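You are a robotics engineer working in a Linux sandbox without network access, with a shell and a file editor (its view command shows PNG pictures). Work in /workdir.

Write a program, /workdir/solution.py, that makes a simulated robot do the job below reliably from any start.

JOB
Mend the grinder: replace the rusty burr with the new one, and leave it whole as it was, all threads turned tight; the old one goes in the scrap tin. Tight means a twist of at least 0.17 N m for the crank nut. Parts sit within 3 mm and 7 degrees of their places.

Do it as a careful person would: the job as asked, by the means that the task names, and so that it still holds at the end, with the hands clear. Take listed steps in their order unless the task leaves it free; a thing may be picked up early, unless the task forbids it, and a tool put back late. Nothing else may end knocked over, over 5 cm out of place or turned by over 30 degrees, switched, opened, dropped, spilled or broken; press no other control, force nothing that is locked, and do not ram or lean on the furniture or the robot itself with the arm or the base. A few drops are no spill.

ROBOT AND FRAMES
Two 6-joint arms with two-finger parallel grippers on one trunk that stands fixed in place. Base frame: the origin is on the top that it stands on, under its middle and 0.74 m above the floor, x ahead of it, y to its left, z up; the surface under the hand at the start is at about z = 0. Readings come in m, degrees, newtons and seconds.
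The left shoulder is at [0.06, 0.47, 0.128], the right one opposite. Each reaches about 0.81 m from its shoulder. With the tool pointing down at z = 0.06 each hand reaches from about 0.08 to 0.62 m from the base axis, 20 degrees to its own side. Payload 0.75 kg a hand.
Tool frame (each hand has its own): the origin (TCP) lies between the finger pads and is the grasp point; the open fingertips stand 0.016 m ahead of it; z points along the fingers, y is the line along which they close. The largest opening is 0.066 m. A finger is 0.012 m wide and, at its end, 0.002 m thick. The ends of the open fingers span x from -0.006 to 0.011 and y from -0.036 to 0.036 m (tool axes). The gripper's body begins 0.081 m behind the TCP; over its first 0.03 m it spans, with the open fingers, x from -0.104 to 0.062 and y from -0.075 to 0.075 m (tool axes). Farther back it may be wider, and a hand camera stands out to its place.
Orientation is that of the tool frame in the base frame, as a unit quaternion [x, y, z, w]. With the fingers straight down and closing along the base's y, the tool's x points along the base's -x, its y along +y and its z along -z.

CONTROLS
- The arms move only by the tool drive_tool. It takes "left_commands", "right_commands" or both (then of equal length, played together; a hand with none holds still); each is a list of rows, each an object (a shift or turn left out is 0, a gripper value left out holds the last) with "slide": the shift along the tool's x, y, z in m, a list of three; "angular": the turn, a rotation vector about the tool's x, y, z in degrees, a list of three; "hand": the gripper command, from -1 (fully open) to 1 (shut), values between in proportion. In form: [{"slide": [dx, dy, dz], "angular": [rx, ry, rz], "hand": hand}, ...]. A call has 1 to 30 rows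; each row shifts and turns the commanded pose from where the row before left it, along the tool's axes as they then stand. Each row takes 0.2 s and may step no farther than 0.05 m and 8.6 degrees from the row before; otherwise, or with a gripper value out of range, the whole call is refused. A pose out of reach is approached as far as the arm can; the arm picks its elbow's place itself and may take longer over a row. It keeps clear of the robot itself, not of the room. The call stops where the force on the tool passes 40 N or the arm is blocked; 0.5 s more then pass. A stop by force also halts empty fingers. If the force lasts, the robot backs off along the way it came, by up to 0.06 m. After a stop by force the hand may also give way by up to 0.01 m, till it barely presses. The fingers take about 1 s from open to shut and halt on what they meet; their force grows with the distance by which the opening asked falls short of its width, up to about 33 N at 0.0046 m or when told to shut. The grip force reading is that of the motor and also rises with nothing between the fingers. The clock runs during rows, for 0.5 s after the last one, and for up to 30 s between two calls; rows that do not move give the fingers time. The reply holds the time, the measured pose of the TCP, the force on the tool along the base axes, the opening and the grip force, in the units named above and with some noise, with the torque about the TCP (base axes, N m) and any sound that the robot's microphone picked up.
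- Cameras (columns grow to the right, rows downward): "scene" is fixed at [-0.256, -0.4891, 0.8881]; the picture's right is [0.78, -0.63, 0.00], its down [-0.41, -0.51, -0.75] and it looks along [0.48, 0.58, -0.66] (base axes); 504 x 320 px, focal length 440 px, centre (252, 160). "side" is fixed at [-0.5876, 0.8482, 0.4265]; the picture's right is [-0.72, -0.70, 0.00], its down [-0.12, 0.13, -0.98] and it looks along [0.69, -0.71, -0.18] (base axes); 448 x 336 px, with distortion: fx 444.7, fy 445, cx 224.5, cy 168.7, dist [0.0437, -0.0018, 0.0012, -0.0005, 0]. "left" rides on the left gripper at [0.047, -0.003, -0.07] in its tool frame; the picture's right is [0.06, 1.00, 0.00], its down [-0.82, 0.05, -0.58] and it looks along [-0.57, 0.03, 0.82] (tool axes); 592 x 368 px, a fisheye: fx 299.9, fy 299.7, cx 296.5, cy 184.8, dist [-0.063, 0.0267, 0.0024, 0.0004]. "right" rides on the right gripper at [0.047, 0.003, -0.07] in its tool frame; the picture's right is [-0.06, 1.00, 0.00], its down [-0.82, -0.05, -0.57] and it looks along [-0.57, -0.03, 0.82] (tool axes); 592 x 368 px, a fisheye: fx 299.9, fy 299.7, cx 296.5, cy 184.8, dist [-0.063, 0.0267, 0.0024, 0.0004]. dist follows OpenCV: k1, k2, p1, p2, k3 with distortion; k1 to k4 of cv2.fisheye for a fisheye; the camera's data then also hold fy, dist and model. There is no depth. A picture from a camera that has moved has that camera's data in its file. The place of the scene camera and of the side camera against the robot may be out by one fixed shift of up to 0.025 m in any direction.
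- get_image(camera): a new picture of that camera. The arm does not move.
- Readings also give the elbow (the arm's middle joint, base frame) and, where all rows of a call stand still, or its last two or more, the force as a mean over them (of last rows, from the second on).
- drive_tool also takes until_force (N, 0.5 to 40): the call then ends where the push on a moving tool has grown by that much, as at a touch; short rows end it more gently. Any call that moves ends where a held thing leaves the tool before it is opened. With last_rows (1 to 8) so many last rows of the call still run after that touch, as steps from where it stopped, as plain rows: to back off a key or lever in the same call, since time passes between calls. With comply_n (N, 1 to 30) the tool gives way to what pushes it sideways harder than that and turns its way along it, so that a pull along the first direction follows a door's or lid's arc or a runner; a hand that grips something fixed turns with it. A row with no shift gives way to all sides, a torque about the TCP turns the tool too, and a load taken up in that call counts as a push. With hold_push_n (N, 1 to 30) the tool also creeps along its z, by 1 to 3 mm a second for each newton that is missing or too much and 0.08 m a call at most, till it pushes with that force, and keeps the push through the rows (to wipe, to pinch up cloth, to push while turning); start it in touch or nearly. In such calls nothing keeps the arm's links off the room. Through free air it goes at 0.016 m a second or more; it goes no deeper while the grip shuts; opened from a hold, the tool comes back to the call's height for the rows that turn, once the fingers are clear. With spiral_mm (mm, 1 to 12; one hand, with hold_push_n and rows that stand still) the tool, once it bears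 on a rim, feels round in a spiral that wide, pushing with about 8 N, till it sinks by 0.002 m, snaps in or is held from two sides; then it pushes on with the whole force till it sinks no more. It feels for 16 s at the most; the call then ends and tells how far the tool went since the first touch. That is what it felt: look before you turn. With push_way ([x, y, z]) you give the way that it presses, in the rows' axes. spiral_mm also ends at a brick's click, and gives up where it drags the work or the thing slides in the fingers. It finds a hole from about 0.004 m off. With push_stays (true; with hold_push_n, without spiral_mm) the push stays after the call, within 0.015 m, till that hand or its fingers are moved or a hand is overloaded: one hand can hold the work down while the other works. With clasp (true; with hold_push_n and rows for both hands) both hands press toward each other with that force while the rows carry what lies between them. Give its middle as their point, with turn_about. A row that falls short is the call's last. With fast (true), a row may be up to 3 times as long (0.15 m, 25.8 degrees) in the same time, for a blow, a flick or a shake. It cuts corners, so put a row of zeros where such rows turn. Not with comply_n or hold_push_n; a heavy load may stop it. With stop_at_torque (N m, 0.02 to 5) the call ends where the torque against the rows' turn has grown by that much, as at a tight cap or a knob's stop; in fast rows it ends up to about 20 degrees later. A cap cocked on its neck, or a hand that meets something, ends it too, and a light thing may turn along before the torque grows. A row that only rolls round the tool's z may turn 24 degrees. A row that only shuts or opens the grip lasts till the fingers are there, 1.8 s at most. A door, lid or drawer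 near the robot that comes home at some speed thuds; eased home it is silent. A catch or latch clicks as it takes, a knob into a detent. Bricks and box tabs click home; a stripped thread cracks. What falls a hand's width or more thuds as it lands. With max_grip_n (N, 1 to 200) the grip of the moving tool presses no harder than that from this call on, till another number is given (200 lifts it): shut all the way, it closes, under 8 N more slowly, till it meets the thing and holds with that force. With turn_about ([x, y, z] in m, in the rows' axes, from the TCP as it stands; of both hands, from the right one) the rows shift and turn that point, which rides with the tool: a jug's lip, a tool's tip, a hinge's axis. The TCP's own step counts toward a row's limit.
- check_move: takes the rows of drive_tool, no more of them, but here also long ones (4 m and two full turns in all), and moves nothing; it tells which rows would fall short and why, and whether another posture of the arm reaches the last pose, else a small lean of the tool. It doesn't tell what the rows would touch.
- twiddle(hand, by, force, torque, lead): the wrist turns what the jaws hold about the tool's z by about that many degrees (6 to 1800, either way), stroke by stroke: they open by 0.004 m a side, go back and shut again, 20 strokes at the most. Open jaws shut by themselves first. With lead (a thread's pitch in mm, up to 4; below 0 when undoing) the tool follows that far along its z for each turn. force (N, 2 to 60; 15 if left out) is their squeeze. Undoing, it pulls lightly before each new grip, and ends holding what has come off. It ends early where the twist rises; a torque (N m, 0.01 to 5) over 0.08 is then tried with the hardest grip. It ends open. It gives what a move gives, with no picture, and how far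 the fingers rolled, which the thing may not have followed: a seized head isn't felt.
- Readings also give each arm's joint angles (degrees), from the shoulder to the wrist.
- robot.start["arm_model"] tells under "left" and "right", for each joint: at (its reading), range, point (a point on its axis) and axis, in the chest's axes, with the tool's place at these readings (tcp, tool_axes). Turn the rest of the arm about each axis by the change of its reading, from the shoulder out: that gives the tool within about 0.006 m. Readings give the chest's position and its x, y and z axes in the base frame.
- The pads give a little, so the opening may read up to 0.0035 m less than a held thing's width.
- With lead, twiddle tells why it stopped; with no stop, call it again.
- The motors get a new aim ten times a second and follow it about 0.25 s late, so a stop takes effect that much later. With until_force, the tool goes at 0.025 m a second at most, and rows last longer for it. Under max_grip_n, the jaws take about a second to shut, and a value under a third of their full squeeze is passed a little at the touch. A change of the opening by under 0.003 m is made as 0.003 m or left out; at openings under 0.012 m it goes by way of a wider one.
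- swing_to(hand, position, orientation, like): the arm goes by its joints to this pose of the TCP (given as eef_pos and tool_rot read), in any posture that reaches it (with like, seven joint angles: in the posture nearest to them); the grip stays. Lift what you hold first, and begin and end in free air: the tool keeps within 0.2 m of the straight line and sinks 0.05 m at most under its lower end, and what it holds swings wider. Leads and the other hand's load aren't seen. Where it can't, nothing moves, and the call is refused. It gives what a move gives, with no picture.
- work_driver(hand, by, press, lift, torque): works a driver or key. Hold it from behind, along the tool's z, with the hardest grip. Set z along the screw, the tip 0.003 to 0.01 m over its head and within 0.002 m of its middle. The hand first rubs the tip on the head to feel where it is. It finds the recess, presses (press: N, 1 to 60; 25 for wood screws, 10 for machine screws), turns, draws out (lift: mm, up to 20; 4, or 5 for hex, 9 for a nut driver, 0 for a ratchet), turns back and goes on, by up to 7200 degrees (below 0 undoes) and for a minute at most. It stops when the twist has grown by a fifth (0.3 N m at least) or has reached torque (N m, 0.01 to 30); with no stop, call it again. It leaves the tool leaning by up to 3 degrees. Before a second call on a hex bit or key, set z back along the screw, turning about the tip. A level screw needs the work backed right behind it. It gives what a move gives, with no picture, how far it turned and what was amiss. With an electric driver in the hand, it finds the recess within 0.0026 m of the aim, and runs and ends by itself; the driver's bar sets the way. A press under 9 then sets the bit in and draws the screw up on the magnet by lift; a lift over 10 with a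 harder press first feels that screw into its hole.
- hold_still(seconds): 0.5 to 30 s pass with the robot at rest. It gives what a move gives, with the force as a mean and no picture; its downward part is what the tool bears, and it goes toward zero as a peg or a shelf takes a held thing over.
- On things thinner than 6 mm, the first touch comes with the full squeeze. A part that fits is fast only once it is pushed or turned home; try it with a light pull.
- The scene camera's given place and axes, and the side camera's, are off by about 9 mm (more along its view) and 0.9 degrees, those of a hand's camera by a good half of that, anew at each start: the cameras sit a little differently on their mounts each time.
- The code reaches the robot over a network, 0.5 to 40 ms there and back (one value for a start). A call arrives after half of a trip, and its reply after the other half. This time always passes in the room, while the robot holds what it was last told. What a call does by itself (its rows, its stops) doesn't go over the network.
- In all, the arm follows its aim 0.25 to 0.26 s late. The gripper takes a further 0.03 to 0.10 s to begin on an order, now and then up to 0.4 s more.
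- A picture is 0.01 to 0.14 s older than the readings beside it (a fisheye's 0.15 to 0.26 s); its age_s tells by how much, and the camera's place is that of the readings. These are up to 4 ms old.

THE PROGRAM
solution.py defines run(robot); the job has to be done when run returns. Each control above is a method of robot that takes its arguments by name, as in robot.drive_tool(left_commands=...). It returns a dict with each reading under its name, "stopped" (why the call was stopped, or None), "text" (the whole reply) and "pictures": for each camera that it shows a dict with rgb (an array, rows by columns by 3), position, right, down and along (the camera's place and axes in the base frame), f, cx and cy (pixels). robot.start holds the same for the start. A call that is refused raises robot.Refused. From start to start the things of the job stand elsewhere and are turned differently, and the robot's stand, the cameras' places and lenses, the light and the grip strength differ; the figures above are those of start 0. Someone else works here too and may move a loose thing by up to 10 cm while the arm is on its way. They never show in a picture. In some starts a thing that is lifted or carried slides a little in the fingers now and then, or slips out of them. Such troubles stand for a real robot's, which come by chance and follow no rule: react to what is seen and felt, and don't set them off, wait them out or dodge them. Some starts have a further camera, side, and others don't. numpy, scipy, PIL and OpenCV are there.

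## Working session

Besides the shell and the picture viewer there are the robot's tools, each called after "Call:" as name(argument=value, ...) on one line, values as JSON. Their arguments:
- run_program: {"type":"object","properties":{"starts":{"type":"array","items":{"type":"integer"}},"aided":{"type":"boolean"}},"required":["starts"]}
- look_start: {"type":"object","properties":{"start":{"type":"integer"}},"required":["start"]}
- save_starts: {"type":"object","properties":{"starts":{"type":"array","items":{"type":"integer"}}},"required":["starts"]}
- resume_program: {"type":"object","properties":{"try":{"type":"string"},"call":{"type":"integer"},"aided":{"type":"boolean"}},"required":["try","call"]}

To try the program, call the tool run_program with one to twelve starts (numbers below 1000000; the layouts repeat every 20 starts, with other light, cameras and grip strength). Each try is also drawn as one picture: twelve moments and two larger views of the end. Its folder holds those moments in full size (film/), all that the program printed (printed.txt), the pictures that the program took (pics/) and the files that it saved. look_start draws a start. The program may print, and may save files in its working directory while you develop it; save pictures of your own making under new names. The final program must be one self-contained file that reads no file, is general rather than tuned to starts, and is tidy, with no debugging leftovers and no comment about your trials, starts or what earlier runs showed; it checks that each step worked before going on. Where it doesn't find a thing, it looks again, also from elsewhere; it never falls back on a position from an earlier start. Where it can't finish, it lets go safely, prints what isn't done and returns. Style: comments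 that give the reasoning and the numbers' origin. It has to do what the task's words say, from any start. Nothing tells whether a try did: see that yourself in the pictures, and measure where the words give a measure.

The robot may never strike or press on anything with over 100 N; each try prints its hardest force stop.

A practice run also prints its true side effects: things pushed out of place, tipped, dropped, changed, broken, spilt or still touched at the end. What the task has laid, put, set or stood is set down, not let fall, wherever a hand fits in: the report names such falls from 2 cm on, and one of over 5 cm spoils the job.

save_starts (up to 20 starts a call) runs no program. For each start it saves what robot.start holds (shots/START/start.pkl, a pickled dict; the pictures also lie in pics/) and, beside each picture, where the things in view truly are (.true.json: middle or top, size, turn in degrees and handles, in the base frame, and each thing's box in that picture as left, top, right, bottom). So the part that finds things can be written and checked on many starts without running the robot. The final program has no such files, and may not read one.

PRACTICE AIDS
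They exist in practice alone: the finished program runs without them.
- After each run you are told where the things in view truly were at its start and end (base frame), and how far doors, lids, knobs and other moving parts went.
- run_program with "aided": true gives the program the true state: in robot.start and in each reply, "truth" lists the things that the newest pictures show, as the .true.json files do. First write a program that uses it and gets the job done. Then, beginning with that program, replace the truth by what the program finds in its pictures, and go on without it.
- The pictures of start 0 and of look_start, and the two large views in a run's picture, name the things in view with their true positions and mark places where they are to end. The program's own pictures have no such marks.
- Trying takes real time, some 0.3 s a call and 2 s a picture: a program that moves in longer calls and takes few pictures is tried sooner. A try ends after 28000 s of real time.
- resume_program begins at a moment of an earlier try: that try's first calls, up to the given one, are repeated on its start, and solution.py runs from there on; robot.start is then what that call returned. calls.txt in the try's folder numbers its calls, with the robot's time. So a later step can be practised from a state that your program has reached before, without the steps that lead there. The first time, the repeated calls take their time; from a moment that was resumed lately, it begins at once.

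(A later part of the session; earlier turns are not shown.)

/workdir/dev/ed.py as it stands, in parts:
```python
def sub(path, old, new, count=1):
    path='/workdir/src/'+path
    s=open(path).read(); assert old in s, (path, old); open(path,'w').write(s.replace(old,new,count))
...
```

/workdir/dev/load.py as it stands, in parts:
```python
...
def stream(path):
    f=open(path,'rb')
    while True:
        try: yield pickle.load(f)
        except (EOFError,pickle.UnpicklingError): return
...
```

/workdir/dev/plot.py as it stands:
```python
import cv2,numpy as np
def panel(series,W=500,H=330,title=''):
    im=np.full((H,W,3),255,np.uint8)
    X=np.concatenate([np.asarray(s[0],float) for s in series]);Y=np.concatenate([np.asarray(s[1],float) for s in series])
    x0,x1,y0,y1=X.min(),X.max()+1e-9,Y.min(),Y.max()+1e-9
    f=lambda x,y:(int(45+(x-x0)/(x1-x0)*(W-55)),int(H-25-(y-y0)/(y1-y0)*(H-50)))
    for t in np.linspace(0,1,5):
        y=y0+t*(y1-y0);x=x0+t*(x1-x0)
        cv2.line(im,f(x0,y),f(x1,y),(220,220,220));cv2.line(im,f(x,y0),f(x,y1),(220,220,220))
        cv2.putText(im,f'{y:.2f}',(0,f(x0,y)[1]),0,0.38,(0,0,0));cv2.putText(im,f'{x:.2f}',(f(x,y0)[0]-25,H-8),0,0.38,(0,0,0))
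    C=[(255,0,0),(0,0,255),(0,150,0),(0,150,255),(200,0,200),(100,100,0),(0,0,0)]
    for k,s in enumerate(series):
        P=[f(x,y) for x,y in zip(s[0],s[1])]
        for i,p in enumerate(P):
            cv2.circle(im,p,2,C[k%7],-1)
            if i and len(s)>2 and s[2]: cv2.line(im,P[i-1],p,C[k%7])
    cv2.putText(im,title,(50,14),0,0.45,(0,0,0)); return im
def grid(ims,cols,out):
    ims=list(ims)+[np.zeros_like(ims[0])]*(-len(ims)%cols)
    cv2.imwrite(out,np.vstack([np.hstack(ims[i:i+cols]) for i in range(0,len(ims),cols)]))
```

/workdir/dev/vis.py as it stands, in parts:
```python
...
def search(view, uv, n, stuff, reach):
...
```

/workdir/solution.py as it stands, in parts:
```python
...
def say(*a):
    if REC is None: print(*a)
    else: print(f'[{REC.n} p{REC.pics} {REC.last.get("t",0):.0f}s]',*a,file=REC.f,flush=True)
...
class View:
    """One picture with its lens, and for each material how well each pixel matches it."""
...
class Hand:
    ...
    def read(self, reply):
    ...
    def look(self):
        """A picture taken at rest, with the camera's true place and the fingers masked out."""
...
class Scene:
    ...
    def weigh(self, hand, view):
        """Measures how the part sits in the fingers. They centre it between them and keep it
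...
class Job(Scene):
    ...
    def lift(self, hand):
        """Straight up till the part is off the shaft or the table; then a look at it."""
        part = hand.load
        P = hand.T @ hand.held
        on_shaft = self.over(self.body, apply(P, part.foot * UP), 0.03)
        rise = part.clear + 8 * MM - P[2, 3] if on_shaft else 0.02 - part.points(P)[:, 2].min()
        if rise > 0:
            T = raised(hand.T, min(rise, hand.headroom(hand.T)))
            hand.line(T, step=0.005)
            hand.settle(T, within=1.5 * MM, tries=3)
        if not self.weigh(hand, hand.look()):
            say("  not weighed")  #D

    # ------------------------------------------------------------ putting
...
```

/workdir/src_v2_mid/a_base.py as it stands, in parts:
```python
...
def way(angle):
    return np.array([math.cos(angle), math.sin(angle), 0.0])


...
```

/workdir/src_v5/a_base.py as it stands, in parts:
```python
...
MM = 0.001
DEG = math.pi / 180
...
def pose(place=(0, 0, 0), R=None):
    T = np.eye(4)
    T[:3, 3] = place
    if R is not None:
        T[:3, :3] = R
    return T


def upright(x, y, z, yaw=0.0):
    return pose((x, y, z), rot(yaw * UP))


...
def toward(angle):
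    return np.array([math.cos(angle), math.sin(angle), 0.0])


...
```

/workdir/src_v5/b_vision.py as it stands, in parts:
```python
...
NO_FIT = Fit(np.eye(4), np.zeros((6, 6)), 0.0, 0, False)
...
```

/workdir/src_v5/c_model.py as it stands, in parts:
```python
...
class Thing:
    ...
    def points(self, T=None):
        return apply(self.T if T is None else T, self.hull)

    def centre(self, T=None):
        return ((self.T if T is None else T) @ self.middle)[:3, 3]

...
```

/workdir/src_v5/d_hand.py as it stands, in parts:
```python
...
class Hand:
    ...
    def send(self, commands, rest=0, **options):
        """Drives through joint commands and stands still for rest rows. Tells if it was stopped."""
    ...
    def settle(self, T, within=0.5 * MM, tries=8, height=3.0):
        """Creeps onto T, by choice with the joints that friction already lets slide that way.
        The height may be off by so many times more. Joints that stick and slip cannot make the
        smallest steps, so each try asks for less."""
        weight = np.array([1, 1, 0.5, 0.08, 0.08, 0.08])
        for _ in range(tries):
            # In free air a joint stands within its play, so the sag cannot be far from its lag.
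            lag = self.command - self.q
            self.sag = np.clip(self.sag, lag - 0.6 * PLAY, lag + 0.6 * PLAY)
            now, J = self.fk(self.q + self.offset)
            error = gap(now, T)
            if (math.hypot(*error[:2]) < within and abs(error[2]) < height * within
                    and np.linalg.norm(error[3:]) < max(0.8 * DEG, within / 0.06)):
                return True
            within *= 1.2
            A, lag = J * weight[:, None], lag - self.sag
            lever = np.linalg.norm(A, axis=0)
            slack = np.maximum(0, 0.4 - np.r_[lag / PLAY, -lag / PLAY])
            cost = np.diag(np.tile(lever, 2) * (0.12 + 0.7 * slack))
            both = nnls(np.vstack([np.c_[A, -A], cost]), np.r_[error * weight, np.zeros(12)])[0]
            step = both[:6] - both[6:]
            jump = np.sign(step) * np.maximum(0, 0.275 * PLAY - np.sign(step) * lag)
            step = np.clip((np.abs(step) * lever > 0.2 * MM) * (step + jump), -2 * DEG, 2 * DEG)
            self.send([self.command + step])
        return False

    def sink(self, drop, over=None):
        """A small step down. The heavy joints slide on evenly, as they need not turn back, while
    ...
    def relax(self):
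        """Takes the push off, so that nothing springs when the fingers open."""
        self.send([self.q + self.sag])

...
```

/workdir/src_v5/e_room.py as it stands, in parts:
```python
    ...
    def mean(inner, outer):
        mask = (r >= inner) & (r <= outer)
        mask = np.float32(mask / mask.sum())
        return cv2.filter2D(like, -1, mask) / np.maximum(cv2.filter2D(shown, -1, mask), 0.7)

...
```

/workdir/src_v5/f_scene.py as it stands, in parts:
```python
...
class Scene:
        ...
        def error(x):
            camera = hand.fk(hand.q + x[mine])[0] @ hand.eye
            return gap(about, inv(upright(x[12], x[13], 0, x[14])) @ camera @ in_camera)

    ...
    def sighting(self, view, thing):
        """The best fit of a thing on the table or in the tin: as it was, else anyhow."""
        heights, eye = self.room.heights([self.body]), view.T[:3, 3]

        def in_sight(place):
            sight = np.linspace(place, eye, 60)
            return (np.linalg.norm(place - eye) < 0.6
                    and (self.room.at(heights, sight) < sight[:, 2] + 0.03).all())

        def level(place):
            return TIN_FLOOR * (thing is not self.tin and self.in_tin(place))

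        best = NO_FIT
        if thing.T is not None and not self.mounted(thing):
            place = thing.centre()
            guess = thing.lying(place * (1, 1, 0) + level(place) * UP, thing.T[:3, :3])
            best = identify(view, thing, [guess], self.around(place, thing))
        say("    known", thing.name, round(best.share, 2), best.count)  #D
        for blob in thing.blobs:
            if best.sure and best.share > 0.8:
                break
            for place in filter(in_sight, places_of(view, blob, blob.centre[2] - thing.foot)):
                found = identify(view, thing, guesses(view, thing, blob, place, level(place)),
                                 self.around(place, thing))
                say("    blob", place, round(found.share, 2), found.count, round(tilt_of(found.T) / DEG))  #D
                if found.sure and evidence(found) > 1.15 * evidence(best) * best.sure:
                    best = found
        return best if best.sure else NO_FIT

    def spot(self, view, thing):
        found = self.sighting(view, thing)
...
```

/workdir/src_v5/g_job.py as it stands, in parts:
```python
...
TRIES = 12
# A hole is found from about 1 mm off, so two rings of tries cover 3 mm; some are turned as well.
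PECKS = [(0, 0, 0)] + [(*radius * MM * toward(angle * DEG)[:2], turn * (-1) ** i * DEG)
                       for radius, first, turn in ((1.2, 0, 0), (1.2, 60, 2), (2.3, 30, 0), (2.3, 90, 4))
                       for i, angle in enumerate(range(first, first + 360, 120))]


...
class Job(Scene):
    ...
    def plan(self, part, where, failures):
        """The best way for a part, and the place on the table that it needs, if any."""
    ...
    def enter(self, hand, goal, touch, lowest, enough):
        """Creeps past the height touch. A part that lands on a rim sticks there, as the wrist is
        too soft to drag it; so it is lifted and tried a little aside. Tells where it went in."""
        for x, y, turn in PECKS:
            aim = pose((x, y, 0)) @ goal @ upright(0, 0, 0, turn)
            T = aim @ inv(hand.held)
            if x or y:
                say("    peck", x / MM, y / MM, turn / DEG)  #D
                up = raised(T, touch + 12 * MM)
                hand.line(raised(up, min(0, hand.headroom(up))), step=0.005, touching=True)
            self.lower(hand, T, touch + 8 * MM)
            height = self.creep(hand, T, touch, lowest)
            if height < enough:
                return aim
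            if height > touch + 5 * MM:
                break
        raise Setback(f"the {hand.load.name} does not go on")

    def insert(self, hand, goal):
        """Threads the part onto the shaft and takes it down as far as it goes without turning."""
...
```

View /workdir/v/a.png

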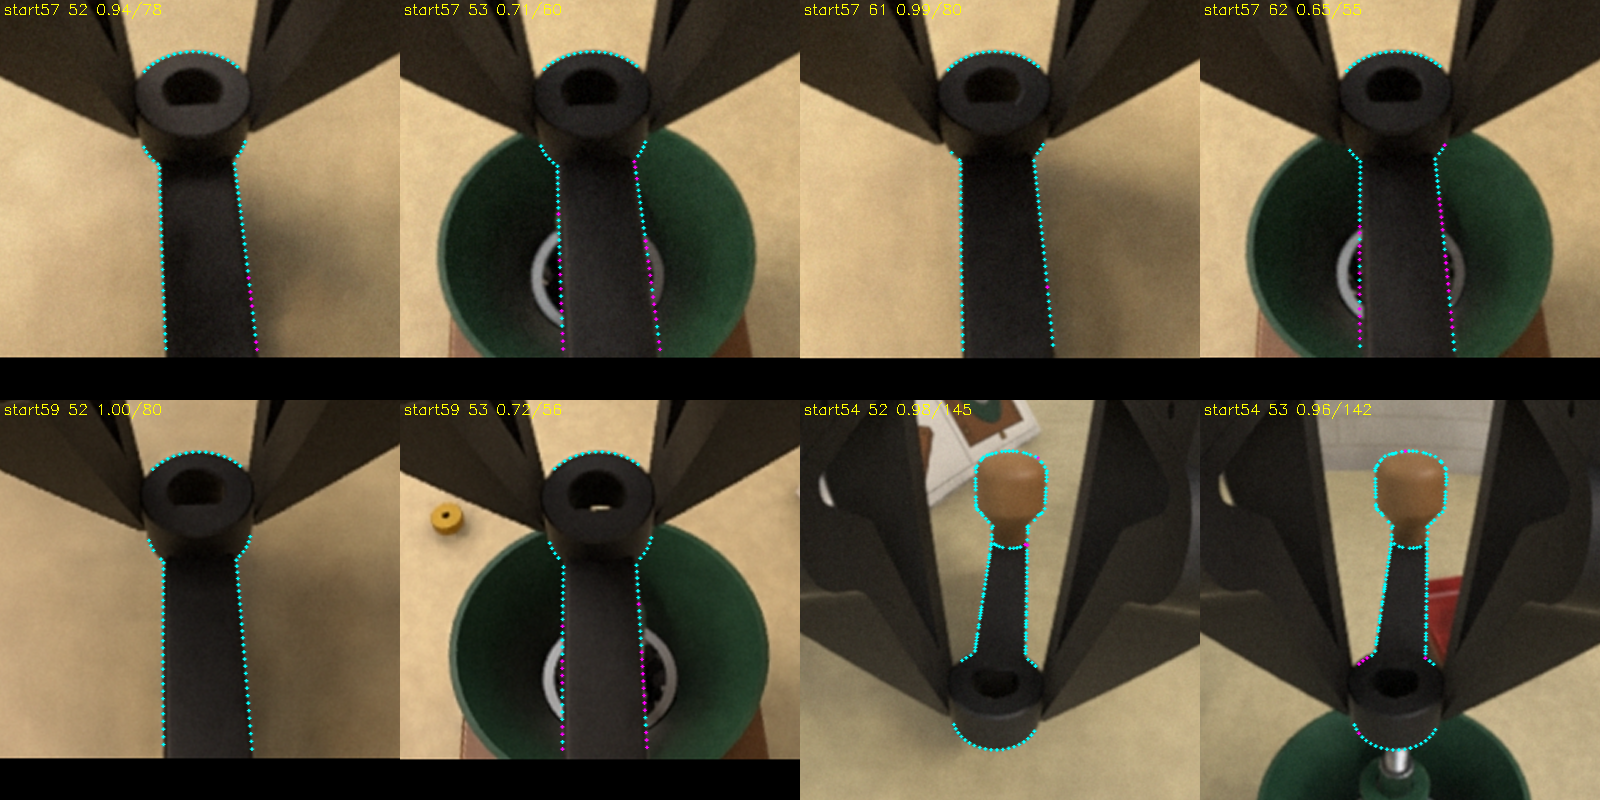

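```bash
cd /workdir && cat dev/truthat.py; python3 dev/truthat.py 033_start57 "grinder crank" 395 401 406 410 413 415 419 422 426 434 436 443 447 456 468 480 488 498 508 523 541 552 673 685 693 702 716 725 730 737; python3 - <<'E'
import sys; sys.path.insert(0,'/workdir/dev')
from load import *
L=list(stream('runs/033_start57/log.pkl'))
print([t for t in L[415][2]['truth'] if 'crank' in t['name']])
print(L[415][2]['text'][:1500])
E
```

```text
import sys,re; sys.path.insert(0,'/workdir/dev')
from load import *
run,name=sys.argv[1:3]; calls=set(map(int,sys.argv[3].split(',')))
for i,(n,k,r) in enumerate(stream(f'/workdir/runs/{run}/log.pkl')):
    if i in calls:
        for t in r.get('truth') or []:
            if t['name']==name and 'centre' in t: print(i,{k:v for k,v in t.items() if k not in('box','boxes','name')})
395 {'centre': [0.295, -0.09, 0.23], 'size': [0.106, 0.026, 0.04], 'yaw': -90.0, 'tilt': 2, 'foot_top_z': [0.209, 0.252]}
[{'name': 'grinder crank', 'centre': [0.296, -0.092, 0.199], 'size': [0.106, 0.026, 0.04], 'yaw': -90.0, 'tilt': 3, 'foot_top_z': [0.176, 0.222]}, {'name': 'crank nut', 'centre': [0.129, -0.141, 0.007], 'size': [0.025, 0.025, 0.014], 'yaw': -3.0, 'tilt': 0, 'foot_top_z': [0.0, 0.014]}]
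t: 624.7
left_eef_pos: [0.284, 0.4712, 0.3267]
left_tool_rot: [-0.004, 1.0, 0.007, 0.015]
left_wrist_force: [0.0, 0.8, -1.0]
left_ft_torque: [0.01, 0.04, 0.01]
left_gripper_width: 0.066
left_gripper_force: 0.1
left_joint angles: [0.4, -23.4, 0.0, 94.1, -0.8, 107.7, 0.5]
left_elbow: [-0.0052, 0.4699, 0.427]
right_eef_pos: [0.3004, -0.0515, 0.2001]
right_tool_rot: [-0.697, 0.71, 0.07, 0.076]
right_wrist_force: [2.9, 5.5, 6.9]
right_ft_torque: [-0.15, 0.09, -0.04]
right_gripper_width: 0.0211
right_gripper_force: 32.8
right_joint angles: [57.8, 17.4, 0.0, 72.7, 5.8, 79.6, -31.8]
right_elbow: [0.1379, -0.3458, 0.396]
right joints allow a turn about the tool's z of: [200.0, -140.0]
chest position: [-0.0001, -0.0001, 0.1281]
chest axes: [[1.0, 0.0, 0.0], [0.0, 1.0, 0.0], [0.0, 0.0, 1.0]]
```

```bash
cd /workdir && python3 dev/truthat.py 033_start57 "grinder crank" 395,401,406,410,413,415,419,422,426,434,436,443,447,456,468,480,488,498,508,523,541,552,673,685,693,702,716,722,725,728,730,737,743 | cut -c1-140; sed -n '/673 p62/,/737 p62/p' runs/033_start57/out.txt | cut -c1-110 | awk '{ if ($0 !~ /creep/ || $8+0<15) print }' | head -70
```

```text
395 {'centre': [0.295, -0.09, 0.23], 'size': [0.106, 0.026, 0.04], 'yaw': -90.0, 'tilt': 2, 'foot_top_z': [0.209, 0.252]}
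401 {'centre': [0.296, -0.092, 0.216], 'size': [0.106, 0.026, 0.04], 'yaw': -90.0, 'tilt': 2, 'foot_top_z': [0.194, 0.238]}
406 {'centre': [0.296, -0.092, 0.209], 'size': [0.106, 0.026, 0.04], 'yaw': -90.0, 'tilt': 3, 'foot_top_z': [0.186, 0.231]}
410 {'centre': [0.296, -0.092, 0.201], 'size': [0.106, 0.026, 0.04], 'yaw': -90.0, 'tilt': 3, 'foot_top_z': [0.178, 0.224]}
413 {'centre': [0.296, -0.092, 0.199], 'size': [0.106, 0.026, 0.04], 'yaw': -90.0, 'tilt': 3, 'foot_top_z': [0.176, 0.222]}
415 {'centre': [0.296, -0.092, 0.199], 'size': [0.106, 0.026, 0.04], 'yaw': -90.0, 'tilt': 3, 'foot_top_z': [0.176, 0.222]}
419 {'centre': [0.298, -0.092, 0.205], 'size': [0.106, 0.026, 0.04], 'yaw': -90.0, 'tilt': 2, 'foot_top_z': [0.183, 0.227]}
422 {'centre': [0.297, -0.092, 0.199], 'size': [0.106, 0.026, 0.04], 'yaw': -90.0, 'tilt': 3, 'foot_top_z': [0.177, 0.222]}
426 {'centre': [0.297, -0.092, 0.199], 'size': [0.106, 0.026, 0.04], 'yaw': -90.0, 'tilt': 3, 'foot_top_z': [0.176, 0.222]}
434 {'centre': [0.296, -0.092, 0.199], 'size': [0.106, 0.026, 0.04], 'yaw': -90.0, 'tilt': 2, 'foot_top_z': [0.177, 0.222]}
436 {'centre': [0.296, -0.091, 0.201], 'size': [0.106, 0.026, 0.04], 'yaw': -90.0, 'tilt': 1, 'foot_top_z': [0.181, 0.221]}
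443 {'centre': [0.296, -0.093, 0.202], 'size': [0.106, 0.026, 0.04], 'yaw': -90.0, 'tilt': 1, 'foot_top_z': [0.181, 0.223]}
447 {'centre': [0.296, -0.093, 0.201], 'size': [0.106, 0.026, 0.04], 'yaw': -90.0, 'tilt': 0, 'foot_top_z': [0.181, 0.221]}
456 {'centre': [0.299, -0.091, 0.201], 'size': [0.106, 0.026, 0.04], 'yaw': -88.0, 'tilt': 1, 'foot_top_z': [0.18, 0.221]}
468 {'centre': [0.294, -0.091, 0.201], 'size': [0.106, 0.026, 0.04], 'yaw': -92.0, 'tilt': 1, 'foot_top_z': [0.18, 0.221]}
480 {'centre': [0.298, -0.093, 0.201], 'size': [0.106, 0.026, 0.04], 'yaw': -88.0, 'tilt': 0, 'foot_top_z': [0.18, 0.221]}
488 {'centre': [0.298, -0.091, 0.201], 'size': [0.106, 0.026, 0.04], 'yaw': -90.0, 'tilt': 0, 'foot_top_z': [0.181, 0.221]}
498 {'centre': [0.296, -0.091, 0.2], 'size': [0.106, 0.026, 0.04], 'yaw': -90.0, 'tilt': 2, 'foot_top_z': [0.179, 0.221]}
508 {'centre': [0.296, -0.094, 0.201], 'size': [0.106, 0.026, 0.04], 'yaw': -90.0, 'tilt': 1, 'foot_top_z': [0.18, 0.221]}
523 {'centre': [0.31, -0.089, 0.201], 'size': [0.106, 0.026, 0.04], 'yaw': -73.0, 'tilt': 2, 'foot_top_z': [0.18, 0.222]}
541 {'centre': [0.301, -0.094, 0.2], 'size': [0.106, 0.026, 0.04], 'yaw': -81.0, 'tilt': 1, 'foot_top_z': [0.179, 0.221]}
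552 {'centre': [0.308, -0.093, 0.201], 'size': [0.106, 0.026, 0.04], 'yaw': -72.0, 'tilt': 2, 'foot_top_z': [0.18, 0.222]}
673 {'centre': [0.296, -0.093, 0.231], 'size': [0.106, 0.026, 0.04], 'yaw': -90.0, 'tilt': 1, 'foot_top_z': [0.21, 0.252]}
685 {'centre': [0.297, -0.092, 0.207], 'size': [0.106, 0.026, 0.04], 'yaw': -90.0, 'tilt': 2, 'foot_top_z': [0.186, 0.229]}
693 {'centre': [0.297, -0.092, 0.199], 'size': [0.106, 0.026, 0.04], 'yaw': -90.0, 'tilt': 2, 'foot_top_z': [0.177, 0.222]}
702 {'centre': [0.298, -0.092, 0.2], 'size': [0.106, 0.026, 0.04], 'yaw': -90.0, 'tilt': 2, 'foot_top_z': [0.179, 0.221]}
716 {'centre': [0.296, -0.092, 0.199], 'size': [0.106, 0.026, 0.04], 'yaw': -90.0, 'tilt': 3, 'foot_top_z': [0.176, 0.222]}
722 {'centre': [0.296, -0.092, 0.202], 'size': [0.106, 0.026, 0.04], 'yaw': -90.0, 'tilt': 1, 'foot_top_z': [0.18, 0.223]}
725 {'centre': [0.295, -0.092, 0.199], 'size': [0.106, 0.026, 0.04], 'yaw': -90.0, 'tilt': 2, 'foot_top_z': [0.177, 0.22]}
728 {'centre': [0.295, -0.092, 0.197], 'size': [0.106, 0.026, 0.04], 'yaw': -90.0, 'tilt': 2, 'foot_top_z': [0.175, 0.219]}
730 {'centre': [0.295, -0.092, 0.193], 'size': [0.106, 0.026, 0.04], 'yaw': -90.0, 'tilt': 2, 'foot_top_z': [0.171, 0.215]}
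737 {'centre': [0.295, -0.092, 0.188], 'size': [0.106, 0.026, 0.04], 'yaw': -90.0, 'tilt': 2, 'foot_top_z': [0.166, 0.21]}
743 {'centre': [0.295, -0.093, 0.187], 'size': [0.106, 0.026, 0.04], 'yaw': -90.0, 'tilt': 4, 'foot_top_z': [0.164, 0.211]}
[673 p62 854s]   calibrate right [-0.1   0.28  0.52 -0.12  0.11 -0.79] 0.92 104
[673 p62 854s]   weigh crank [ 0.6   0.15 -1.    0.1   2.61  0.34] 0.65 55
[673 p62 854s]   over gate [-0.59 -1.37 41.92 -2.49 -0.15 -0.23] at [297.5 -90.7 232.8] yaw 0.4 tilt 2.5 | tru
[680 p62 860s]     creep [-0.8   0.59 26.98  0.22  0.2   0.42] 0.0 [4.2 9.  1.8]
[687 p62 866s]     creep [-1.07  0.04 15.58  0.38  0.79  0.1 ] 0.0 [4.6 9.1 3.1]
[688 p62 866s]     creep [ 0.6  -0.2  14.56  0.33  0.28 -0.21] 0.0 [5.5 7.9 2.9]
[689 p62 867s]     creep [ 0.74 -0.12 12.71  0.39  0.33 -0.27] 0.0 [4.5 8.5 2.5]
[690 p62 868s]     creep [ 0.82 -0.16 12.3   0.52  0.2  -0.12] 0.6 [5.5 8.8 1.8]
[691 p62 869s]     creep [ 0.41 -0.4  12.32  0.46  0.24 -0.01] 2.6 [5.6 8.2 5.5]
[692 p62 869s]     creep [ 0.68  0.02 12.35  0.6   0.15  0.01] 4.6 [4.6 6.3 6. ]
[693 p62 870s]     creep [ 0.56 -0.1  12.39  0.91 -0.02 -0.03] 6.7 [5.1 6.7 6.7]
[693 p62 870s]     peck 1.2 0.0 0.0
[696 p62 873s]     creep [-0.02  0.28 17.47 -0.25 -0.17  0.06] 0.0 [ 0.1 -1.1  3.5]
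[697 p62 874s]     creep [ 0.01  0.27 13.76 -0.29 -0.22  0.01] 0.0 [2.4 1.3 2.9]
[698 p62 874s]     creep [-0.06  0.39 13.53 -0.32 -0.2   0.02] 0.8 [ 0.9 -0.2  3.4]
[699 p62 875s]     creep [-0.15  0.39 12.53 -0.32 -0.19  0.01] 0.0 [ 2.3  1.4 10. ]
[700 p62 876s]     creep [-0.15  0.36 12.55 -0.27 -0.27  0.01] 1.0 [1.9 2.2 9.9]
[701 p62 877s]     creep [-0.23  0.29 12.66 -0.05 -0.39 -0.03] 3.1 [ 1.7  1.6 11.5]
[702 p62 877s]     creep [-0.23  0.26 12.69  0.02 -0.48  0.14] 5.2 [ 0.8  2.3 12.5]
[702 p62 877s]     peck -0.5999999999999998 1.0392304845413263 0.0
[712 p62 885s]     creep [ 0.38 -1.26 12.41  0.9   0.67  0.02] 0.0 [ 4.6 -0.1  5. ]
[713 p62 886s]     creep [ 0.4  -1.23 12.4   0.93  0.65  0.02] 1.0 [ 4.3 -0.8  5.1]
[714 p62 887s]     creep [ 0.3  -1.34 12.56  1.09  0.61 -0.01] 3.1 [ 3.  -1.   7.1]
[715 p62 888s]     creep [ 0.33 -1.45 12.49  1.5   0.7  -0.23] 5.1 [ 3.7 -2.5  8.7]
[716 p62 888s]     creep [ 0.34 -1.42 12.52  1.63  0.63 -0.06] 7.1 [ 2.  -5.1  9.9]
[716 p62 888s]     peck -0.6000000000000004 -1.039230484541326 0.0
[721 p62 893s]     creep [ 0.04  0.46 14.57 -0.07 -0.15 -0.08] 0.0 [4.6 8.7 1.4]
[722 p62 894s]     creep [ 0.21  0.41 13.92 -0.06 -0.16 -0.11] 0.0 [ 4.5 10.   2.3]
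[723 p62 894s]     creep [ 0.85 -0.01 12.67 -0.12 -0.45  0.33] 0.0 [4.4 9.1 3. ]
[724 p62 895s]     creep [-0.01  0.74 12.53  0.17 -0.15  0.28] 0.9 [1.8 3.6 0. ]
[725 p62 896s]     creep [-0.22  0.43 11.4   0.33 -0.19 -0.2 ] 0.0 [5.3 7.6 2.3]
[726 p62 896s]     creep [-0.28  0.27 11.22  0.29 -0.14 -0.26] 0.8 [4.6 7.1 2.1]
[727 p62 897s]     creep [-0.38  0.51 10.31  0.33 -0.16 -0.26] 1.9 [3.2 5.8 1.7]
[728 p62 898s]     creep [-0.21  0.66  9.56  0.42 -0.19 -0.3 ] 3.2 [3.1 4.5 1.9]
[729 p62 899s]     creep [-0.38  0.41  6.47  0.42 -0.13 -0.36] 0.0 [2.6 4.4 2.1]
[730 p62 899s]     creep [-0.29  0.64  5.86  0.41 -0.19 -0.36] 1.4 [1.6 4.7 3.3]
[731 p62 900s]     creep [-0.7   0.66  3.85  0.4  -0.29  0.12] 0.0 [1.6 5.6 2.3]
[732 p62 901s]     creep [-0.46  0.76  2.25  0.45 -0.38  0.15] 0.0 [3.  5.9 4. ]
[733 p62 902s]     creep [-0.63  0.59  0.75  0.43 -0.37  0.13] 0.0 [2.7 7.7 2.4]
[734 p62 902s]     creep [-0.63  0.59  0.75  0.43 -0.37  0.13] 1.0 [3.4 7.6 3.7]
[735 p62 903s]     creep [-0.71  0.5   0.74  0.6  -0.46  0.09] 3.0 [2.8 6.9 6.7]
[736 p62 904s]     creep [-0.72  0.48  0.86  0.68 -0.52  0.08] 5.1 [0.5 4.1 7.7]
[737 p62 904s]     creep [-0.83  0.43  0.86  0.82 -0.61  0.06] 7.1 [1.3 4.4 8.5]
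```

```bash
cd /workdir && cat > dev/homes.py <<'E'
"""where parts really went in, against the first aim, in the hand's heading frame"""
import sys,re; sys.path.insert(0,'/workdir/dev')
import glob,numpy as np,math,collections
np.set_printoptions(suppress=True,precision=2,linewidth=200)
R=collections.defaultdict(list)
for pat in sys.argv[1].split(','):
  for f in sorted(glob.glob(f'/workdir/runs/{pat}/out.txt')):
    peck=np.zeros(2); n=0; plan=None; cal=None
    for l in open(f):
        m=re.search(r'plan (.*) seat (\w+) \S+ turn (\S+) lean (\S+) seat',l)
        if m: plan=m.groups()
        m=re.search(r'calibrate \w+ \[(.*?)\] (\S+) (\S+)',l)
        if m: cal=m.groups()
        if 'over gate' in l: peck=np.zeros(2); n=0; gatecal=cal
        m=re.search(r'peck (\S+) (\S+)',l)
        if m: peck=np.array([float(m[1]),float(m[2])]); n+=1
        m=re.search(r'  home \[(.*?)\]',l)
        if m and plan:
            e=np.array(m[1].split(),float)
            key=(plan[0],plan[1],plan[2] if plan[0] in('crank','hopper') else '')
            R[key].append((f.split('/')[-2],e[:2]+peck,e[2],n,gatecal))
for k in sorted(R):
    E=np.array([r[1] for r in R[k]]); print(k,len(E),'mean',E.mean(0),'sd',E.std(0),'z',np.mean([r[2] for r in R[k]]).round(2),'pecks',[r[3] for r in R[k] if r[3]])
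    if len(sys.argv)>2 and k[0]==sys.argv[2]:
        for r in R[k]: print('     ',*r)
E
python3 dev/homes.py '02[4-9]*,03*' crank
```

```text
('crank', 'left', '-90') 33 mean [-0.42 -0.32] sd [0.53 0.45] z -0.43 pecks [2, 3, 1, 3]
      024_start16 [-0.3  -0.16] -0.03 0 (' 0.62 -0.72 -0.88 -0.56 -0.06  0.54', '0.94', '177')
      024_start19 [-0.7  -0.71] -0.13 0 (' 0.5  -0.26 -0.48 -0.5   0.07  0.55', '0.95', '200')
      024_start8 [-0.28 -0.95] 8.41 0 (' 0.45 -1.   -0.26 -0.9  -0.07  0.12', '0.9', '177')
      025_start18 [-0.68 -0.48] -0.29 0 ('-0.08 -0.76 -0.51 -0.74  0.5  -0.2 ', '0.93', '162')
      025_start20 [-0.46 -0.43] -1.04 0 (' 0.4  -1.83 -0.28 -1.23 -0.08  1.  ', '0.92', '134')
      025_start21 [-0.26  0.13] -0.23 0 (' 0.75 -1.16 -0.58 -1.06  0.32  0.39', '0.93', '154')
      025_start23 [0.01 0.19] -0.29 0 (' 0.05  0.33 -0.55  0.45  0.27  0.48', '0.85', '119')
      026_start25 [-0.13 -0.72] 0.26 0 ('-0.18  0.42  0.41  0.35  0.02  0.12', '0.93', '137')
      026_start28 [0.02 0.01] -1.1 0 ('-0.07 -0.91  0.05 -0.74  0.09  0.13', '0.93', '164')
      026_start29 [-0.68 -0.52] -0.32 0 ('-0.08  0.01 -0.28  0.25  0.23  0.78', '0.88', '174')
      026_start31 [-0.95 -0.39] -1.12 0 (' 0.06  0.02 -0.21  0.38  0.74 -0.02', '0.79', '147')
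      026_start31 [-0.5 -0.9] -1.14 0 ('-0.13  1.02 -0.46  0.62  0.14 -0.17', '0.71', '131')
      026_start31 [0.22 0.1 ] 0.09 0 (' 0.29 -1.56 -0.63 -0.63 -0.27  0.41', '0.76', '134')
      026_start34 [-0.56 -0.41] -0.84 0 (' 0.41 -1.04 -0.   -0.65  0.3   0.61', '0.88', '152')
      026_start35 [0.06 0.42] -0.8 0 (' 0.02 -1.97 -0.42 -0.93 -0.33  0.41', '0.93', '160')
      026_start36 [-0.05  0.08] 0.47 0 (' 0.29 -0.5  -0.53 -0.34 -0.08  0.16', '0.92', '142')
      030_start26 [-1.15  0.08] -0.85 2 (' 0.29 -1.69  0.21 -0.94  0.36  0.58', '0.9', '130')
      030_start31 [-2.24 -0.49] -1.19 3 (' 0.3   0.06 -0.26 -0.36 -0.26  0.53', '0.89', '166')
      031_start40 [ 0.32 -0.36] -0.94 0 (' 0.25 -2.09 -0.08 -1.01 -0.64 -0.25', '0.91', '163')
      031_start41 [-0.48  0.57] -0.56 0 (' 1.23 -1.18  0.42 -1.08 -0.24  0.27', '0.89', '102')
      031_start41 [0.53 0.26] -0.19 1 (' 0.24 -1.88  0.22 -1.11 -0.56  0.53', '0.91', '108')
      031_start42 [-1.02 -0.94] -1.9 0 ('-0.11 -0.95 -0.11 -0.91  0.33  0.17', '0.92', '144')
      031_start43 [-0.02 -0.37] 0.12 0 ('0.88 1.   0.19 0.69 0.19 0.57', '0.83', '130')
      031_start44 [-0.22 -0.56] -1.05 0 ('-0.3  -0.18 -0.25  0.07  0.57  0.26', '0.87', '158')
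      031_start45 [-0.03 -0.67] -1.69 0 ('-0.85 -1.4  -0.27 -0.32  0.23  0.3 ', '0.89', '157')
      031_start46 [-1.15 -0.54] -0.85 0 (' 0.2  -1.16  0.62 -1.03  0.39  0.25', '0.93', '143')
      031_start48 [-0.93 -0.77] -1.67 0 (' 0.44 -1.51 -0.11 -0.5   0.16  0.29', '0.92', '172')
      031_start49 [-0.14  0.31] -0.46 0 ('-0.19 -1.49  0.19 -0.96  0.13  0.26', '0.91', '136')
      033_start44 [-0.37 -0.71] -1.0 3 ('-0.11 -0.27 -0.1   0.28  0.5   0.56', '0.89', '160')
      033_start54 [-1.06 -1.24] -1.6 0 (' 0.41 -1.02  0.03 -0.5   0.43  0.22', '0.91', '172')
      033_start55 [-0.51  0.23] -0.7 0 (' 0.34 -1.61 -0.33 -0.91 -0.07  0.35', '0.88', '123')
      033_start56 [-0.31 -0.67] -1.15 0 (' 0.81 -0.38 -0.29  0.12  0.34  0.1 ', '0.83', '150')
      033_start58 [0.11 0.05] -0.55 0 (' 0.08 -1.81  0.19 -1.22 -0.28  1.36', '0.85', '121')
('crank', 'left', '90') 1 mean [-0.19  0.9 ] sd [0. 0.] z 0.84 pecks []
      030_start38 [-0.19  0.9 ] 0.84 0 (' 0.18 -3.97  0.89 -1.14  0.35 -1.19', '0.86', '102')
('crank', 'right', '90') 20 mean [-0.35 -0.09] sd [0.49 0.49] z 0.45 pecks [3, 3, 3]
      025_start10 [ 0.52 -0.28] 0.74 0 ('-0.27 -0.15  0.52 -0.95 -0.46 -0.33', '0.89', '85')
      025_start22 [-0.41 -0.25] 0.69 0 (' 2.38  0.18 -0.22 -0.63 -0.17 -0.86', '0.88', '88')
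      025_start24 [-0.27 -0.34] 1.28 0 (' 0.39 -0.81 -0.29 -0.47  0.2  -0.23', '0.92', '104')
      026_start27 [-0.56 -0.56] 0.06 0 (' 0.27  0.45  0.37  0.08 -0.12 -0.68', '0.91', '101')
      026_start27 [ 0.43 -1.07] 0.92 0 (' 0.33  0.24  0.22  0.04 -0.26  0.33', '0.91', '136')
      026_start30 [ 0.41 -0.46] 1.08 0 ('-0.3  -0.47 -0.14 -0.75 -0.29  0.28', '0.87', '92')
      026_start32 [ 0.15 -0.3 ] 0.68 0 ('-0.44 -0.88 -0.74 -0.49 -0.49 -0.02', '0.91', '89')
      026_start32 [-0.1  -0.73] 2.29 0 ('-0.24 -0.37 -0.35 -0.12  0.26  0.04', '0.88', '98')
      026_start33 [-0.35  0.43] 0.82 0 ('-0.72  0.44  0.32  0.29 -0.16 -0.63', '0.84', '119')
      030_start27 [-0.31 -0.34] -0.18 0 ('-0.24  0.8   0.21  0.46 -0.03 -0.82', '0.96', '112')
      030_start32 [ 0.09 -0.24] 0.27 0 ('-0.5  -0.27 -0.52 -0.14 -0.43 -0.18', '0.92', '95')
      030_start37 [-0.95  0.24] -0.21 0 (' 0.43  1.2  -0.04  0.48  0.07 -1.11', '0.96', '128')
      031_start39 [-0.75  0.1 ] -0.18 0 (' 0.23  1.04 -0.03  0.32 -0.06 -1.29', '0.91', '94')
      031_start47 [-0.66 -0.23] -0.43 3 (' 0.93  1.12  0.15  0.55 -0.02 -0.82', '0.94', '117')
      031_start50 [-0.69  0.58] -0.33 0 (' 0.43  0.18 -0.25  0.23 -0.09 -0.9 ', '0.82', '95')
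      033_start50 [-0.02  0.74] 0.07 0 (' 0.62  0.2  -0.08  0.29 -0.29 -0.84', '0.89', '107')
      033_start52 [-0.65  0.38] -0.11 0 (' 0.04 -0.98  0.04 -0.57 -0.   -0.12', '0.88', '70')
      033_start53 [-0.62  0.66] 0.44 0 (' 1.34 -1.73  0.44 -0.54 -0.03 -0.91', '0.92', '107')
      033_start57 [-1.43 -0.61] 0.86 3 ('-0.1   0.28  0.52 -0.12  0.11 -0.79', '0.92', '104')
      033_start59 [-0.74  0.4 ] 0.19 3 (' 0.29  0.47  0.08  0.27  0.14 -0.82', '0.95', '100')
('crank nut', 'left', '') 31 mean [-0.48  0.53] sd [0.65 0.49] z 6.61 pecks [2, 2]
('crank nut', 'right', '') 22 mean [-0.33 -0.18] sd [0.5  0.56] z 6.61 pecks [2, 1, 2, 1]
('hopper', 'left', '-90') 35 mean [ 0.07 -0.33] sd [0.41 0.36] z 0.0 pecks [1, 3, 1, 1, 3, 1, 1, 3]
('hopper', 'right', '90') 18 mean [0.15 0.27] sd [0.31 0.29] z 1.18 pecks [1]
('new burr', 'left', '') 47 mean [ 0.27 -0.91] sd [0.42 0.56] z 0.69 pecks [3, 1, 2, 3, 1]
('new burr', 'right', '') 2 mean [0.12 1.42] sd [0.1  0.02] z 0.48 pecks []
```

```bash
cd /workdir && cat dev/ed.py && cp -r src src_v6 && python3 - <<'E'
import sys; sys.path.insert(0,'dev')
from ed import *
sub(D,'''        for _ in range(tries):
            # In free air a joint''','''        for _ in range(tries):
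            # Friction alone reads under 6 N upward; more means that something is in the way.
            if self.force[2] > 12:
                return self.relax()
            # In free air a joint''')
sub(D,'''np.linalg.norm(error[3:]) < max(0.8 * DEG, within / 0.06)):
                return True''','''np.linalg.norm(error[3:]) < max(0.8 * DEG, within / 0.06)):
                return''')
sub(D,'''            self.send([self.command + step])
        return False

    def sink''','''            self.send([self.command + step])

    def sink''')
sub(F,'''        return best if best.sure else NO_FIT

    def spot(''','''        if not best.sure:
            return NO_FIT
        # An outline taken a pixel too small puts a thing millimetres too far: under the table.
        # The hand knows the table's height to 1.5 mm, so the rest is taken back along the sight.
        sight, sunk = thing.centre(best.T) - eye, -thing.points(best.T)[:, 2].min() - 1.5 * MM
        return best._replace(T=pose(sight / sight[2] * max(0, sunk)) @ best.T)

    def spot(''')
sub(G,'''# A hole is found from about 1 mm off, so two rings of tries cover 3 mm; some are turned as well.
PECKS = [(0, 0, 0)] + [(*radius * MM * toward(angle * DEG)[:2], turn * (-1) ** i * DEG)
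                       for radius, first, turn in ((1.2, 0, 0), (1.2, 60, 2), (2.3, 30, 0), (2.3, 90, 4))
                       for i, angle in enumerate(range(first, first + 360, 120))]
''','''# A hole is found from 0.7 mm off, so two rings of six tries cover 2.5 mm. Each try is a shift in
# x and y and a turn; that is for the ring-shaped parts, whose own turn is measured less exactly.
PECKS = [(0, 0, 0)] + [
    (*radius * MM * toward(angle * DEG)[:2], turn * (-1) ** i * DEG)
    for radius, first, turn in ((1.1, 60, 0), (1.1, 0, 2), (1.9, 90, 0), (1.9, 30, 4))
    for i, angle in enumerate(range(first, first + 360, 120))]
''')
sub(G,'''goal @ upright(0, 0, 0, turn)
''','''goal @ upright(0, 0, 0, turn if hand.load.marks else 0)
''')
E
grep -n "settle(" src/*.py | cut -c1-150; cat build.py; cat dev/debug.py
```

```text
def sub(path, old, new, count=1):
    path='/workdir/src/'+path
    s=open(path).read(); assert old in s, (path, old); open(path,'w').write(s.replace(old,new,count))
def between(path, a, b, new):
    path='/workdir/src/'+path
    s=open(path).read(); i=s.index(a); j=s.index(b,i+1) if b else len(s); open(path,'w').write(s[:i]+new+s[j:])
A,B,C,D,E,F,G='a_base.py','b_vision.py','c_model.py','d_hand.py','e_room.py','f_scene.py','g_job.py'
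src/d_hand.py:191:    def settle(self, T, within=0.5 * MM, tries=8, height=3.0):
src/g_job.py:179:        hand.settle(T, within=0.7 * MM, height=1.2)
src/g_job.py:207:            hand.settle(T, within=1.5 * MM, tries=3)
src/g_job.py:248:            hand.settle(raised(T, self.height(hand, T)), within=1.2 * MM, tries=3)
src/g_job.py:295:        hand.settle(raised(T, self.height(hand, T)), within=1.2 * MM, tries=3)
src/g_job.py:307:        hand.settle(pose(place, downward(heading_of(hand.T))), within=1.1 * MM, tries=5)
"""python3 build.py dev [run step] | final"""
import sys,glob,re
src=''.join(open(f).read() for f in sorted(glob.glob('/workdir/src/*.py')))
if sys.argv[1]=='dev':
    src=open('/workdir/dev/debug.py').read()+''.join(l for l in src.splitlines(True) if not l.rstrip().endswith('#F'))
    if len(sys.argv)>2: src=src.replace('RESUME = None',f'RESUME = ({sys.argv[2]!r},{int(sys.argv[3])})')
else:
    src=''.join(l for l in src.splitlines(True) if not l.rstrip().endswith('#D')).replace('  #F\n','\n')
compile(src,'solution.py','exec')
open('/workdir/solution.py','w').write(src); print(len(src.splitlines()),'lines')
# ---- development helpers, prepended to the development build only
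import pickle, os, sys, time, json
import numpy as np
np.set_printoptions(suppress=True, precision=2, linewidth=220)
RESUME = None
class Rec:
    def __init__(s, robot):
        s.robot=robot; s.start=robot.start; s.Refused=robot.Refused; s.n=0; s.f=open('out.txt','w'); s.last=robot.start
        s.truth={}; s.log=open('log.pkl','wb'); s.pics=0; s.fits=open('fits.pkl','wb'); s.t0=time.time()
        s.keep('start',{},robot.start)
    def keep(s,n,k,r):
        for t in r.get('truth') or []:
            if 'centre' in t or 'top' in t: s.truth[t['name']]=dict(t,call=s.n)
        if 't' in r: s.last=r
        pickle.dump((n,k,r),s.log); s.log.flush()
    def __getattr__(s,n):
        def f(**k):
            r=getattr(s.robot,n)(**k); s.n+=1
            if n=='get_image': s.pics+=1
            s.keep(n,k,r)
            if r.get('stopped'): say('  stopped:',r['stopped'][:110])
            for l in r.get('text','').split('\n'):
                if 'sound' in l.lower() or 'heard' in l.lower(): say('  ',l[:150])
            return r
        return f
REC=None
def recorded(robot):
    global REC
    REC=Rec(robot); return REC
def say(*a):
    if REC is None: print(*a)
    else: print(f'[{REC.n} p{REC.pics} {REC.last.get("t",0):.0f}s]',*a,file=REC.f,flush=True)
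def mmdeg(g): return np.r_[g[:3]*1000,g[3:]/DEG]
NAMES={'grinder':'grinder hopper','crank':'grinder crank','hopper':'grinder hopper'}
def versus(thing,hand=None):
    T=thing.T if hand is None else hand.T@hand.held
    m=(T@thing.middle)[:3,3]
    s=f'at {np.round(m*1000,1)} yaw {yaw_of(T)/DEG:.1f} tilt {tilt_of(T)/DEG:.1f}'
    t=REC and REC.truth.get(NAMES.get(thing.name,thing.name))
    if t: s+=f' | truth@{t["call"]} {np.array(t.get("centre",t.get("top")))*1000} yaw {t.get("yaw",0)+90} tilt {t.get("tilt")}'
    return s
def trace(view,thing,solids,hiding,guess,found):
    if REC is None: return
    if not hasattr(view,'n'): view.n=REC.pics
    e=outline(view,solids,found.T,hiding,4) if found.count else outline(view,solids,inv(view.T)@guess,hiding,4)
    g=np.zeros(0,bool)
    if len(e.pixels):
        off,sure=find_edges(view,e,2); g=(sure>0)&(np.abs(off)<1.2)
    pickle.dump(dict(pic=view.n,call=REC.n,name=thing.name,px=e.pixels,good=g,share=found.share,count=found.count,T=found.T,guess=inv(view.T)@guess,cam=view.T),REC.fits); REC.fits.flush()
def checkpoint(job,k):
    class P(pickle.Pickler):
        def persistent_id(p,o):
            if o is REC: return 'robot'
            if isinstance(o,type) and globals().get(o.__name__) is o: return 'class:'+o.__name__
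    P(open(f'ck{k}.pkl','wb')).dump((REC.n,job)); say('checkpoint',k,'call',REC.n)
def resumed(make):
    if not RESUME: return make(),0
    class U(pickle.Unpickler):
        def persistent_load(p,i): return REC if i=='robot' else globals()[i[6:]]
    REC.n,old=U(open(f'/workdir/runs/{RESUME[0]}/ck{RESUME[1]}.pkl','rb')).load()
    for a,b in zip(old.everything,[body(),tin(),nut(),crank(),hopper(),burr("rusty burr", "rust", "rust"), burr("new burr", "steel", "mirror")]):
        T,seen=a.T,a.seen; a.__dict__.update(b.__dict__); a.T,a.seen=T,seen
    return old,RESUME[1]
```

```bash
cd /workdir && python3 build.py final && awk 'length>100 {print FILENAME": "FNR": "length": "$0}' solution.py | cut -c1-160; python3 -m pyflakes solution.py 2>&1 | head; python3 -m pycodestyle --version; python3 - <<'E'
import ast,re,collections
s=open('/workdir/solution.py').read(); t=ast.parse(s)
names=[n.name for n in ast.walk(t) if isinstance(n,(ast.FunctionDef,ast.ClassDef))]+[x.id for n in t.body if isinstance(n,ast.Assign) for x in ast.walk(n.targets[0]) if isinstance(x,ast.Name)]
for n in set(names):
    if len(re.findall(r'\b'+n+r'\b',s))<2: print('unused',n)
print([n.name for n in ast.walk(t) if isinstance(n,ast.FunctionDef) and not ast.get_docstring(n) and n.end_lineno-n.lineno>7])
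E
```

```text
python3.13: No module named pyflakes
unused run
unused persistent_id
unused __getattr__
unused persistent_load
['finger_outline', 'run', '__getattr__', '__init__', 'hit', 'edges', '__init__', '__init__', 'read', '__init__', 'heights', '__init__', 'steps']Traceback (most recent call last):
  File "/workdir/build.py", line 9, in <module>
    compile(src,'solution.py','exec')
    ~~~~~~~^^^^^^^^^^^^^^^^^^^^^^^^^^
  File "solution.py", line 1723
    for cost, P in options:
IndentationError: expected an indented block after 'if' statement on line 1719
python3.13: No module named pycodestyle
```

```bash
cd /workdir && python3 - <<'E'
import sys; sys.path.insert(0,'dev')
from ed import *
sub(G,'''        if not self.weigh(hand, hand.look()):
            say("  not weighed")  #D
''','''        self.weigh(hand, hand.look())
''')
E
python3 build.py final && awk 'length>100 {print FNR": "length": "$0}' solution.py | cut -c1-160; python3 - <<'E'
import ast,re,collections
s=open('/workdir/solution.py').read(); t=ast.parse(s)
names=[n.name for n in ast.walk(t) if isinstance(n,(ast.FunctionDef,ast.ClassDef))]+[x.id for n in t.body if isinstance(n,ast.Assign) for x in ast.walk(n.targets[0]) if isinstance(x,ast.Name)]
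for n in set(names):
    if len(re.findall(r'\b'+n+r'\b',s))<2: print('unused',n)
print([n.name for n in ast.walk(t) if isinstance(n,ast.FunctionDef) and not ast.get_docstring(n) and n.end_lineno-n.lineno>7])
for f in ast.walk(t):
    if isinstance(f,ast.FunctionDef):
        loads={x.id for x in ast.walk(f) if isinstance(x,ast.Name) and isinstance(x.ctx,ast.Load)}
        st={x.id for x in ast.walk(f) if isinstance(x,ast.Name) and isinstance(x.ctx,ast.Store)}|{a.arg for a in f.args.args}
        u=st-loads-{'_','self'}
        if u: print('unused local',f.name,u)
at=collections.Counter(); 
for x in ast.walk(t):
    if isinstance(x,ast.Attribute): at[x.attr,isinstance(x.ctx,ast.Load)]+=1
print('unused attr',[a for (a,l) in at if not l and not at[a,True]])
print('fisheye' , [l for l in s.splitlines() if 'View(' in l])
E
```

```text
2017 lines
150: 102:         self.blurred = {name: cv2.GaussianBlur(like, (0, 0), 1.5) for name, like in self.like.items()}
640: 101:         self.points, axes = np.array(model["point"])[JOINTS] + chest, np.array(model["axis"])[JOINTS]
720: 102:         turn = (self.bearing(B[:3, 3]) + self.roll_at(B)) - (self.bearing(A[:3, 3]) + self.roll_at(A))
995: 101:         gain = np.clip(contrast(edge.pixels, edge.normals) - contrast(edge.pixels, along), -0.5, 0.5)
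1060: 106:         return [cv2.dilate(np.where(heights > TIN_FLOOR + 3 * MM, heights + above, -1).astype(np.float32),
1086: 103:             depth, along = x * math.cos(yaw) + y * math.sin(yaw), y * math.cos(yaw) - x * math.sin(yaw)
1095: 103:         depth, along = (self.grid - foot) @ toward(yaw), (self.grid - foot) @ toward(yaw + math.pi / 2)
1110: 101:             poses = [pose(bow * math.sin(math.pi * s) * aside) @ T for s, T in zip(shares, straight)]
1161: 102:         self.everything = [self.body, self.tin, self.nut, self.crank, self.hopper, self.old, self.new]
1196: 107:             near = (error[:3] < (4 * MM, 4 * MM, 2.5 * MM)).all() and np.linalg.norm(error[3:]) < 6.2 * DEG
1318: 101:             view = self.look_at(hand, self.body.T[:3, 3] + 0.11 * UP, distance, heading + turn * DEG)
1387: 101:                 best = max(best, found, refit(guess, reaches=NARROW), key=lambda f: f.share * f.sure)
1405: 103:             found = refit(raised(pad @ pose(R=rot([0, swing * DEG, 0])) @ inv(pad) @ was, -slide * MM))
1425: 103:         places = [np.array([x, y, 0.0]) for x in (0.12, 0.27, 0.42) for y in np.linspace(-0.4, 0.4, 6)]
1501: 108:                 view = self.look_at(hand, place + (0.05, out * np.sign(hand.shoulder[1]), 0), 0.38, heading)
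1626: 101:                 P = part.lying(place, rot((hand.bearing(place) + turn * DEG - facing) * UP) @ laying)
1656: 105:             doubtful, covered = (cv2.blur(np.float32(chart), (9, 9)) for chart in (~bare, shown & ~bare))
unused run
['finger_outline', 'run', '__init__', 'hit', 'edges', '__init__', '__init__', 'read', '__init__', 'heights', '__init__', 'steps']
unused local edges {'eye'}
unused attr ['colour']
fisheye ['        view = View(robot.start["pictures"][side])', '        view = View(self.robot.get_image(camera=self.side)["pictures"][self.side])']
```

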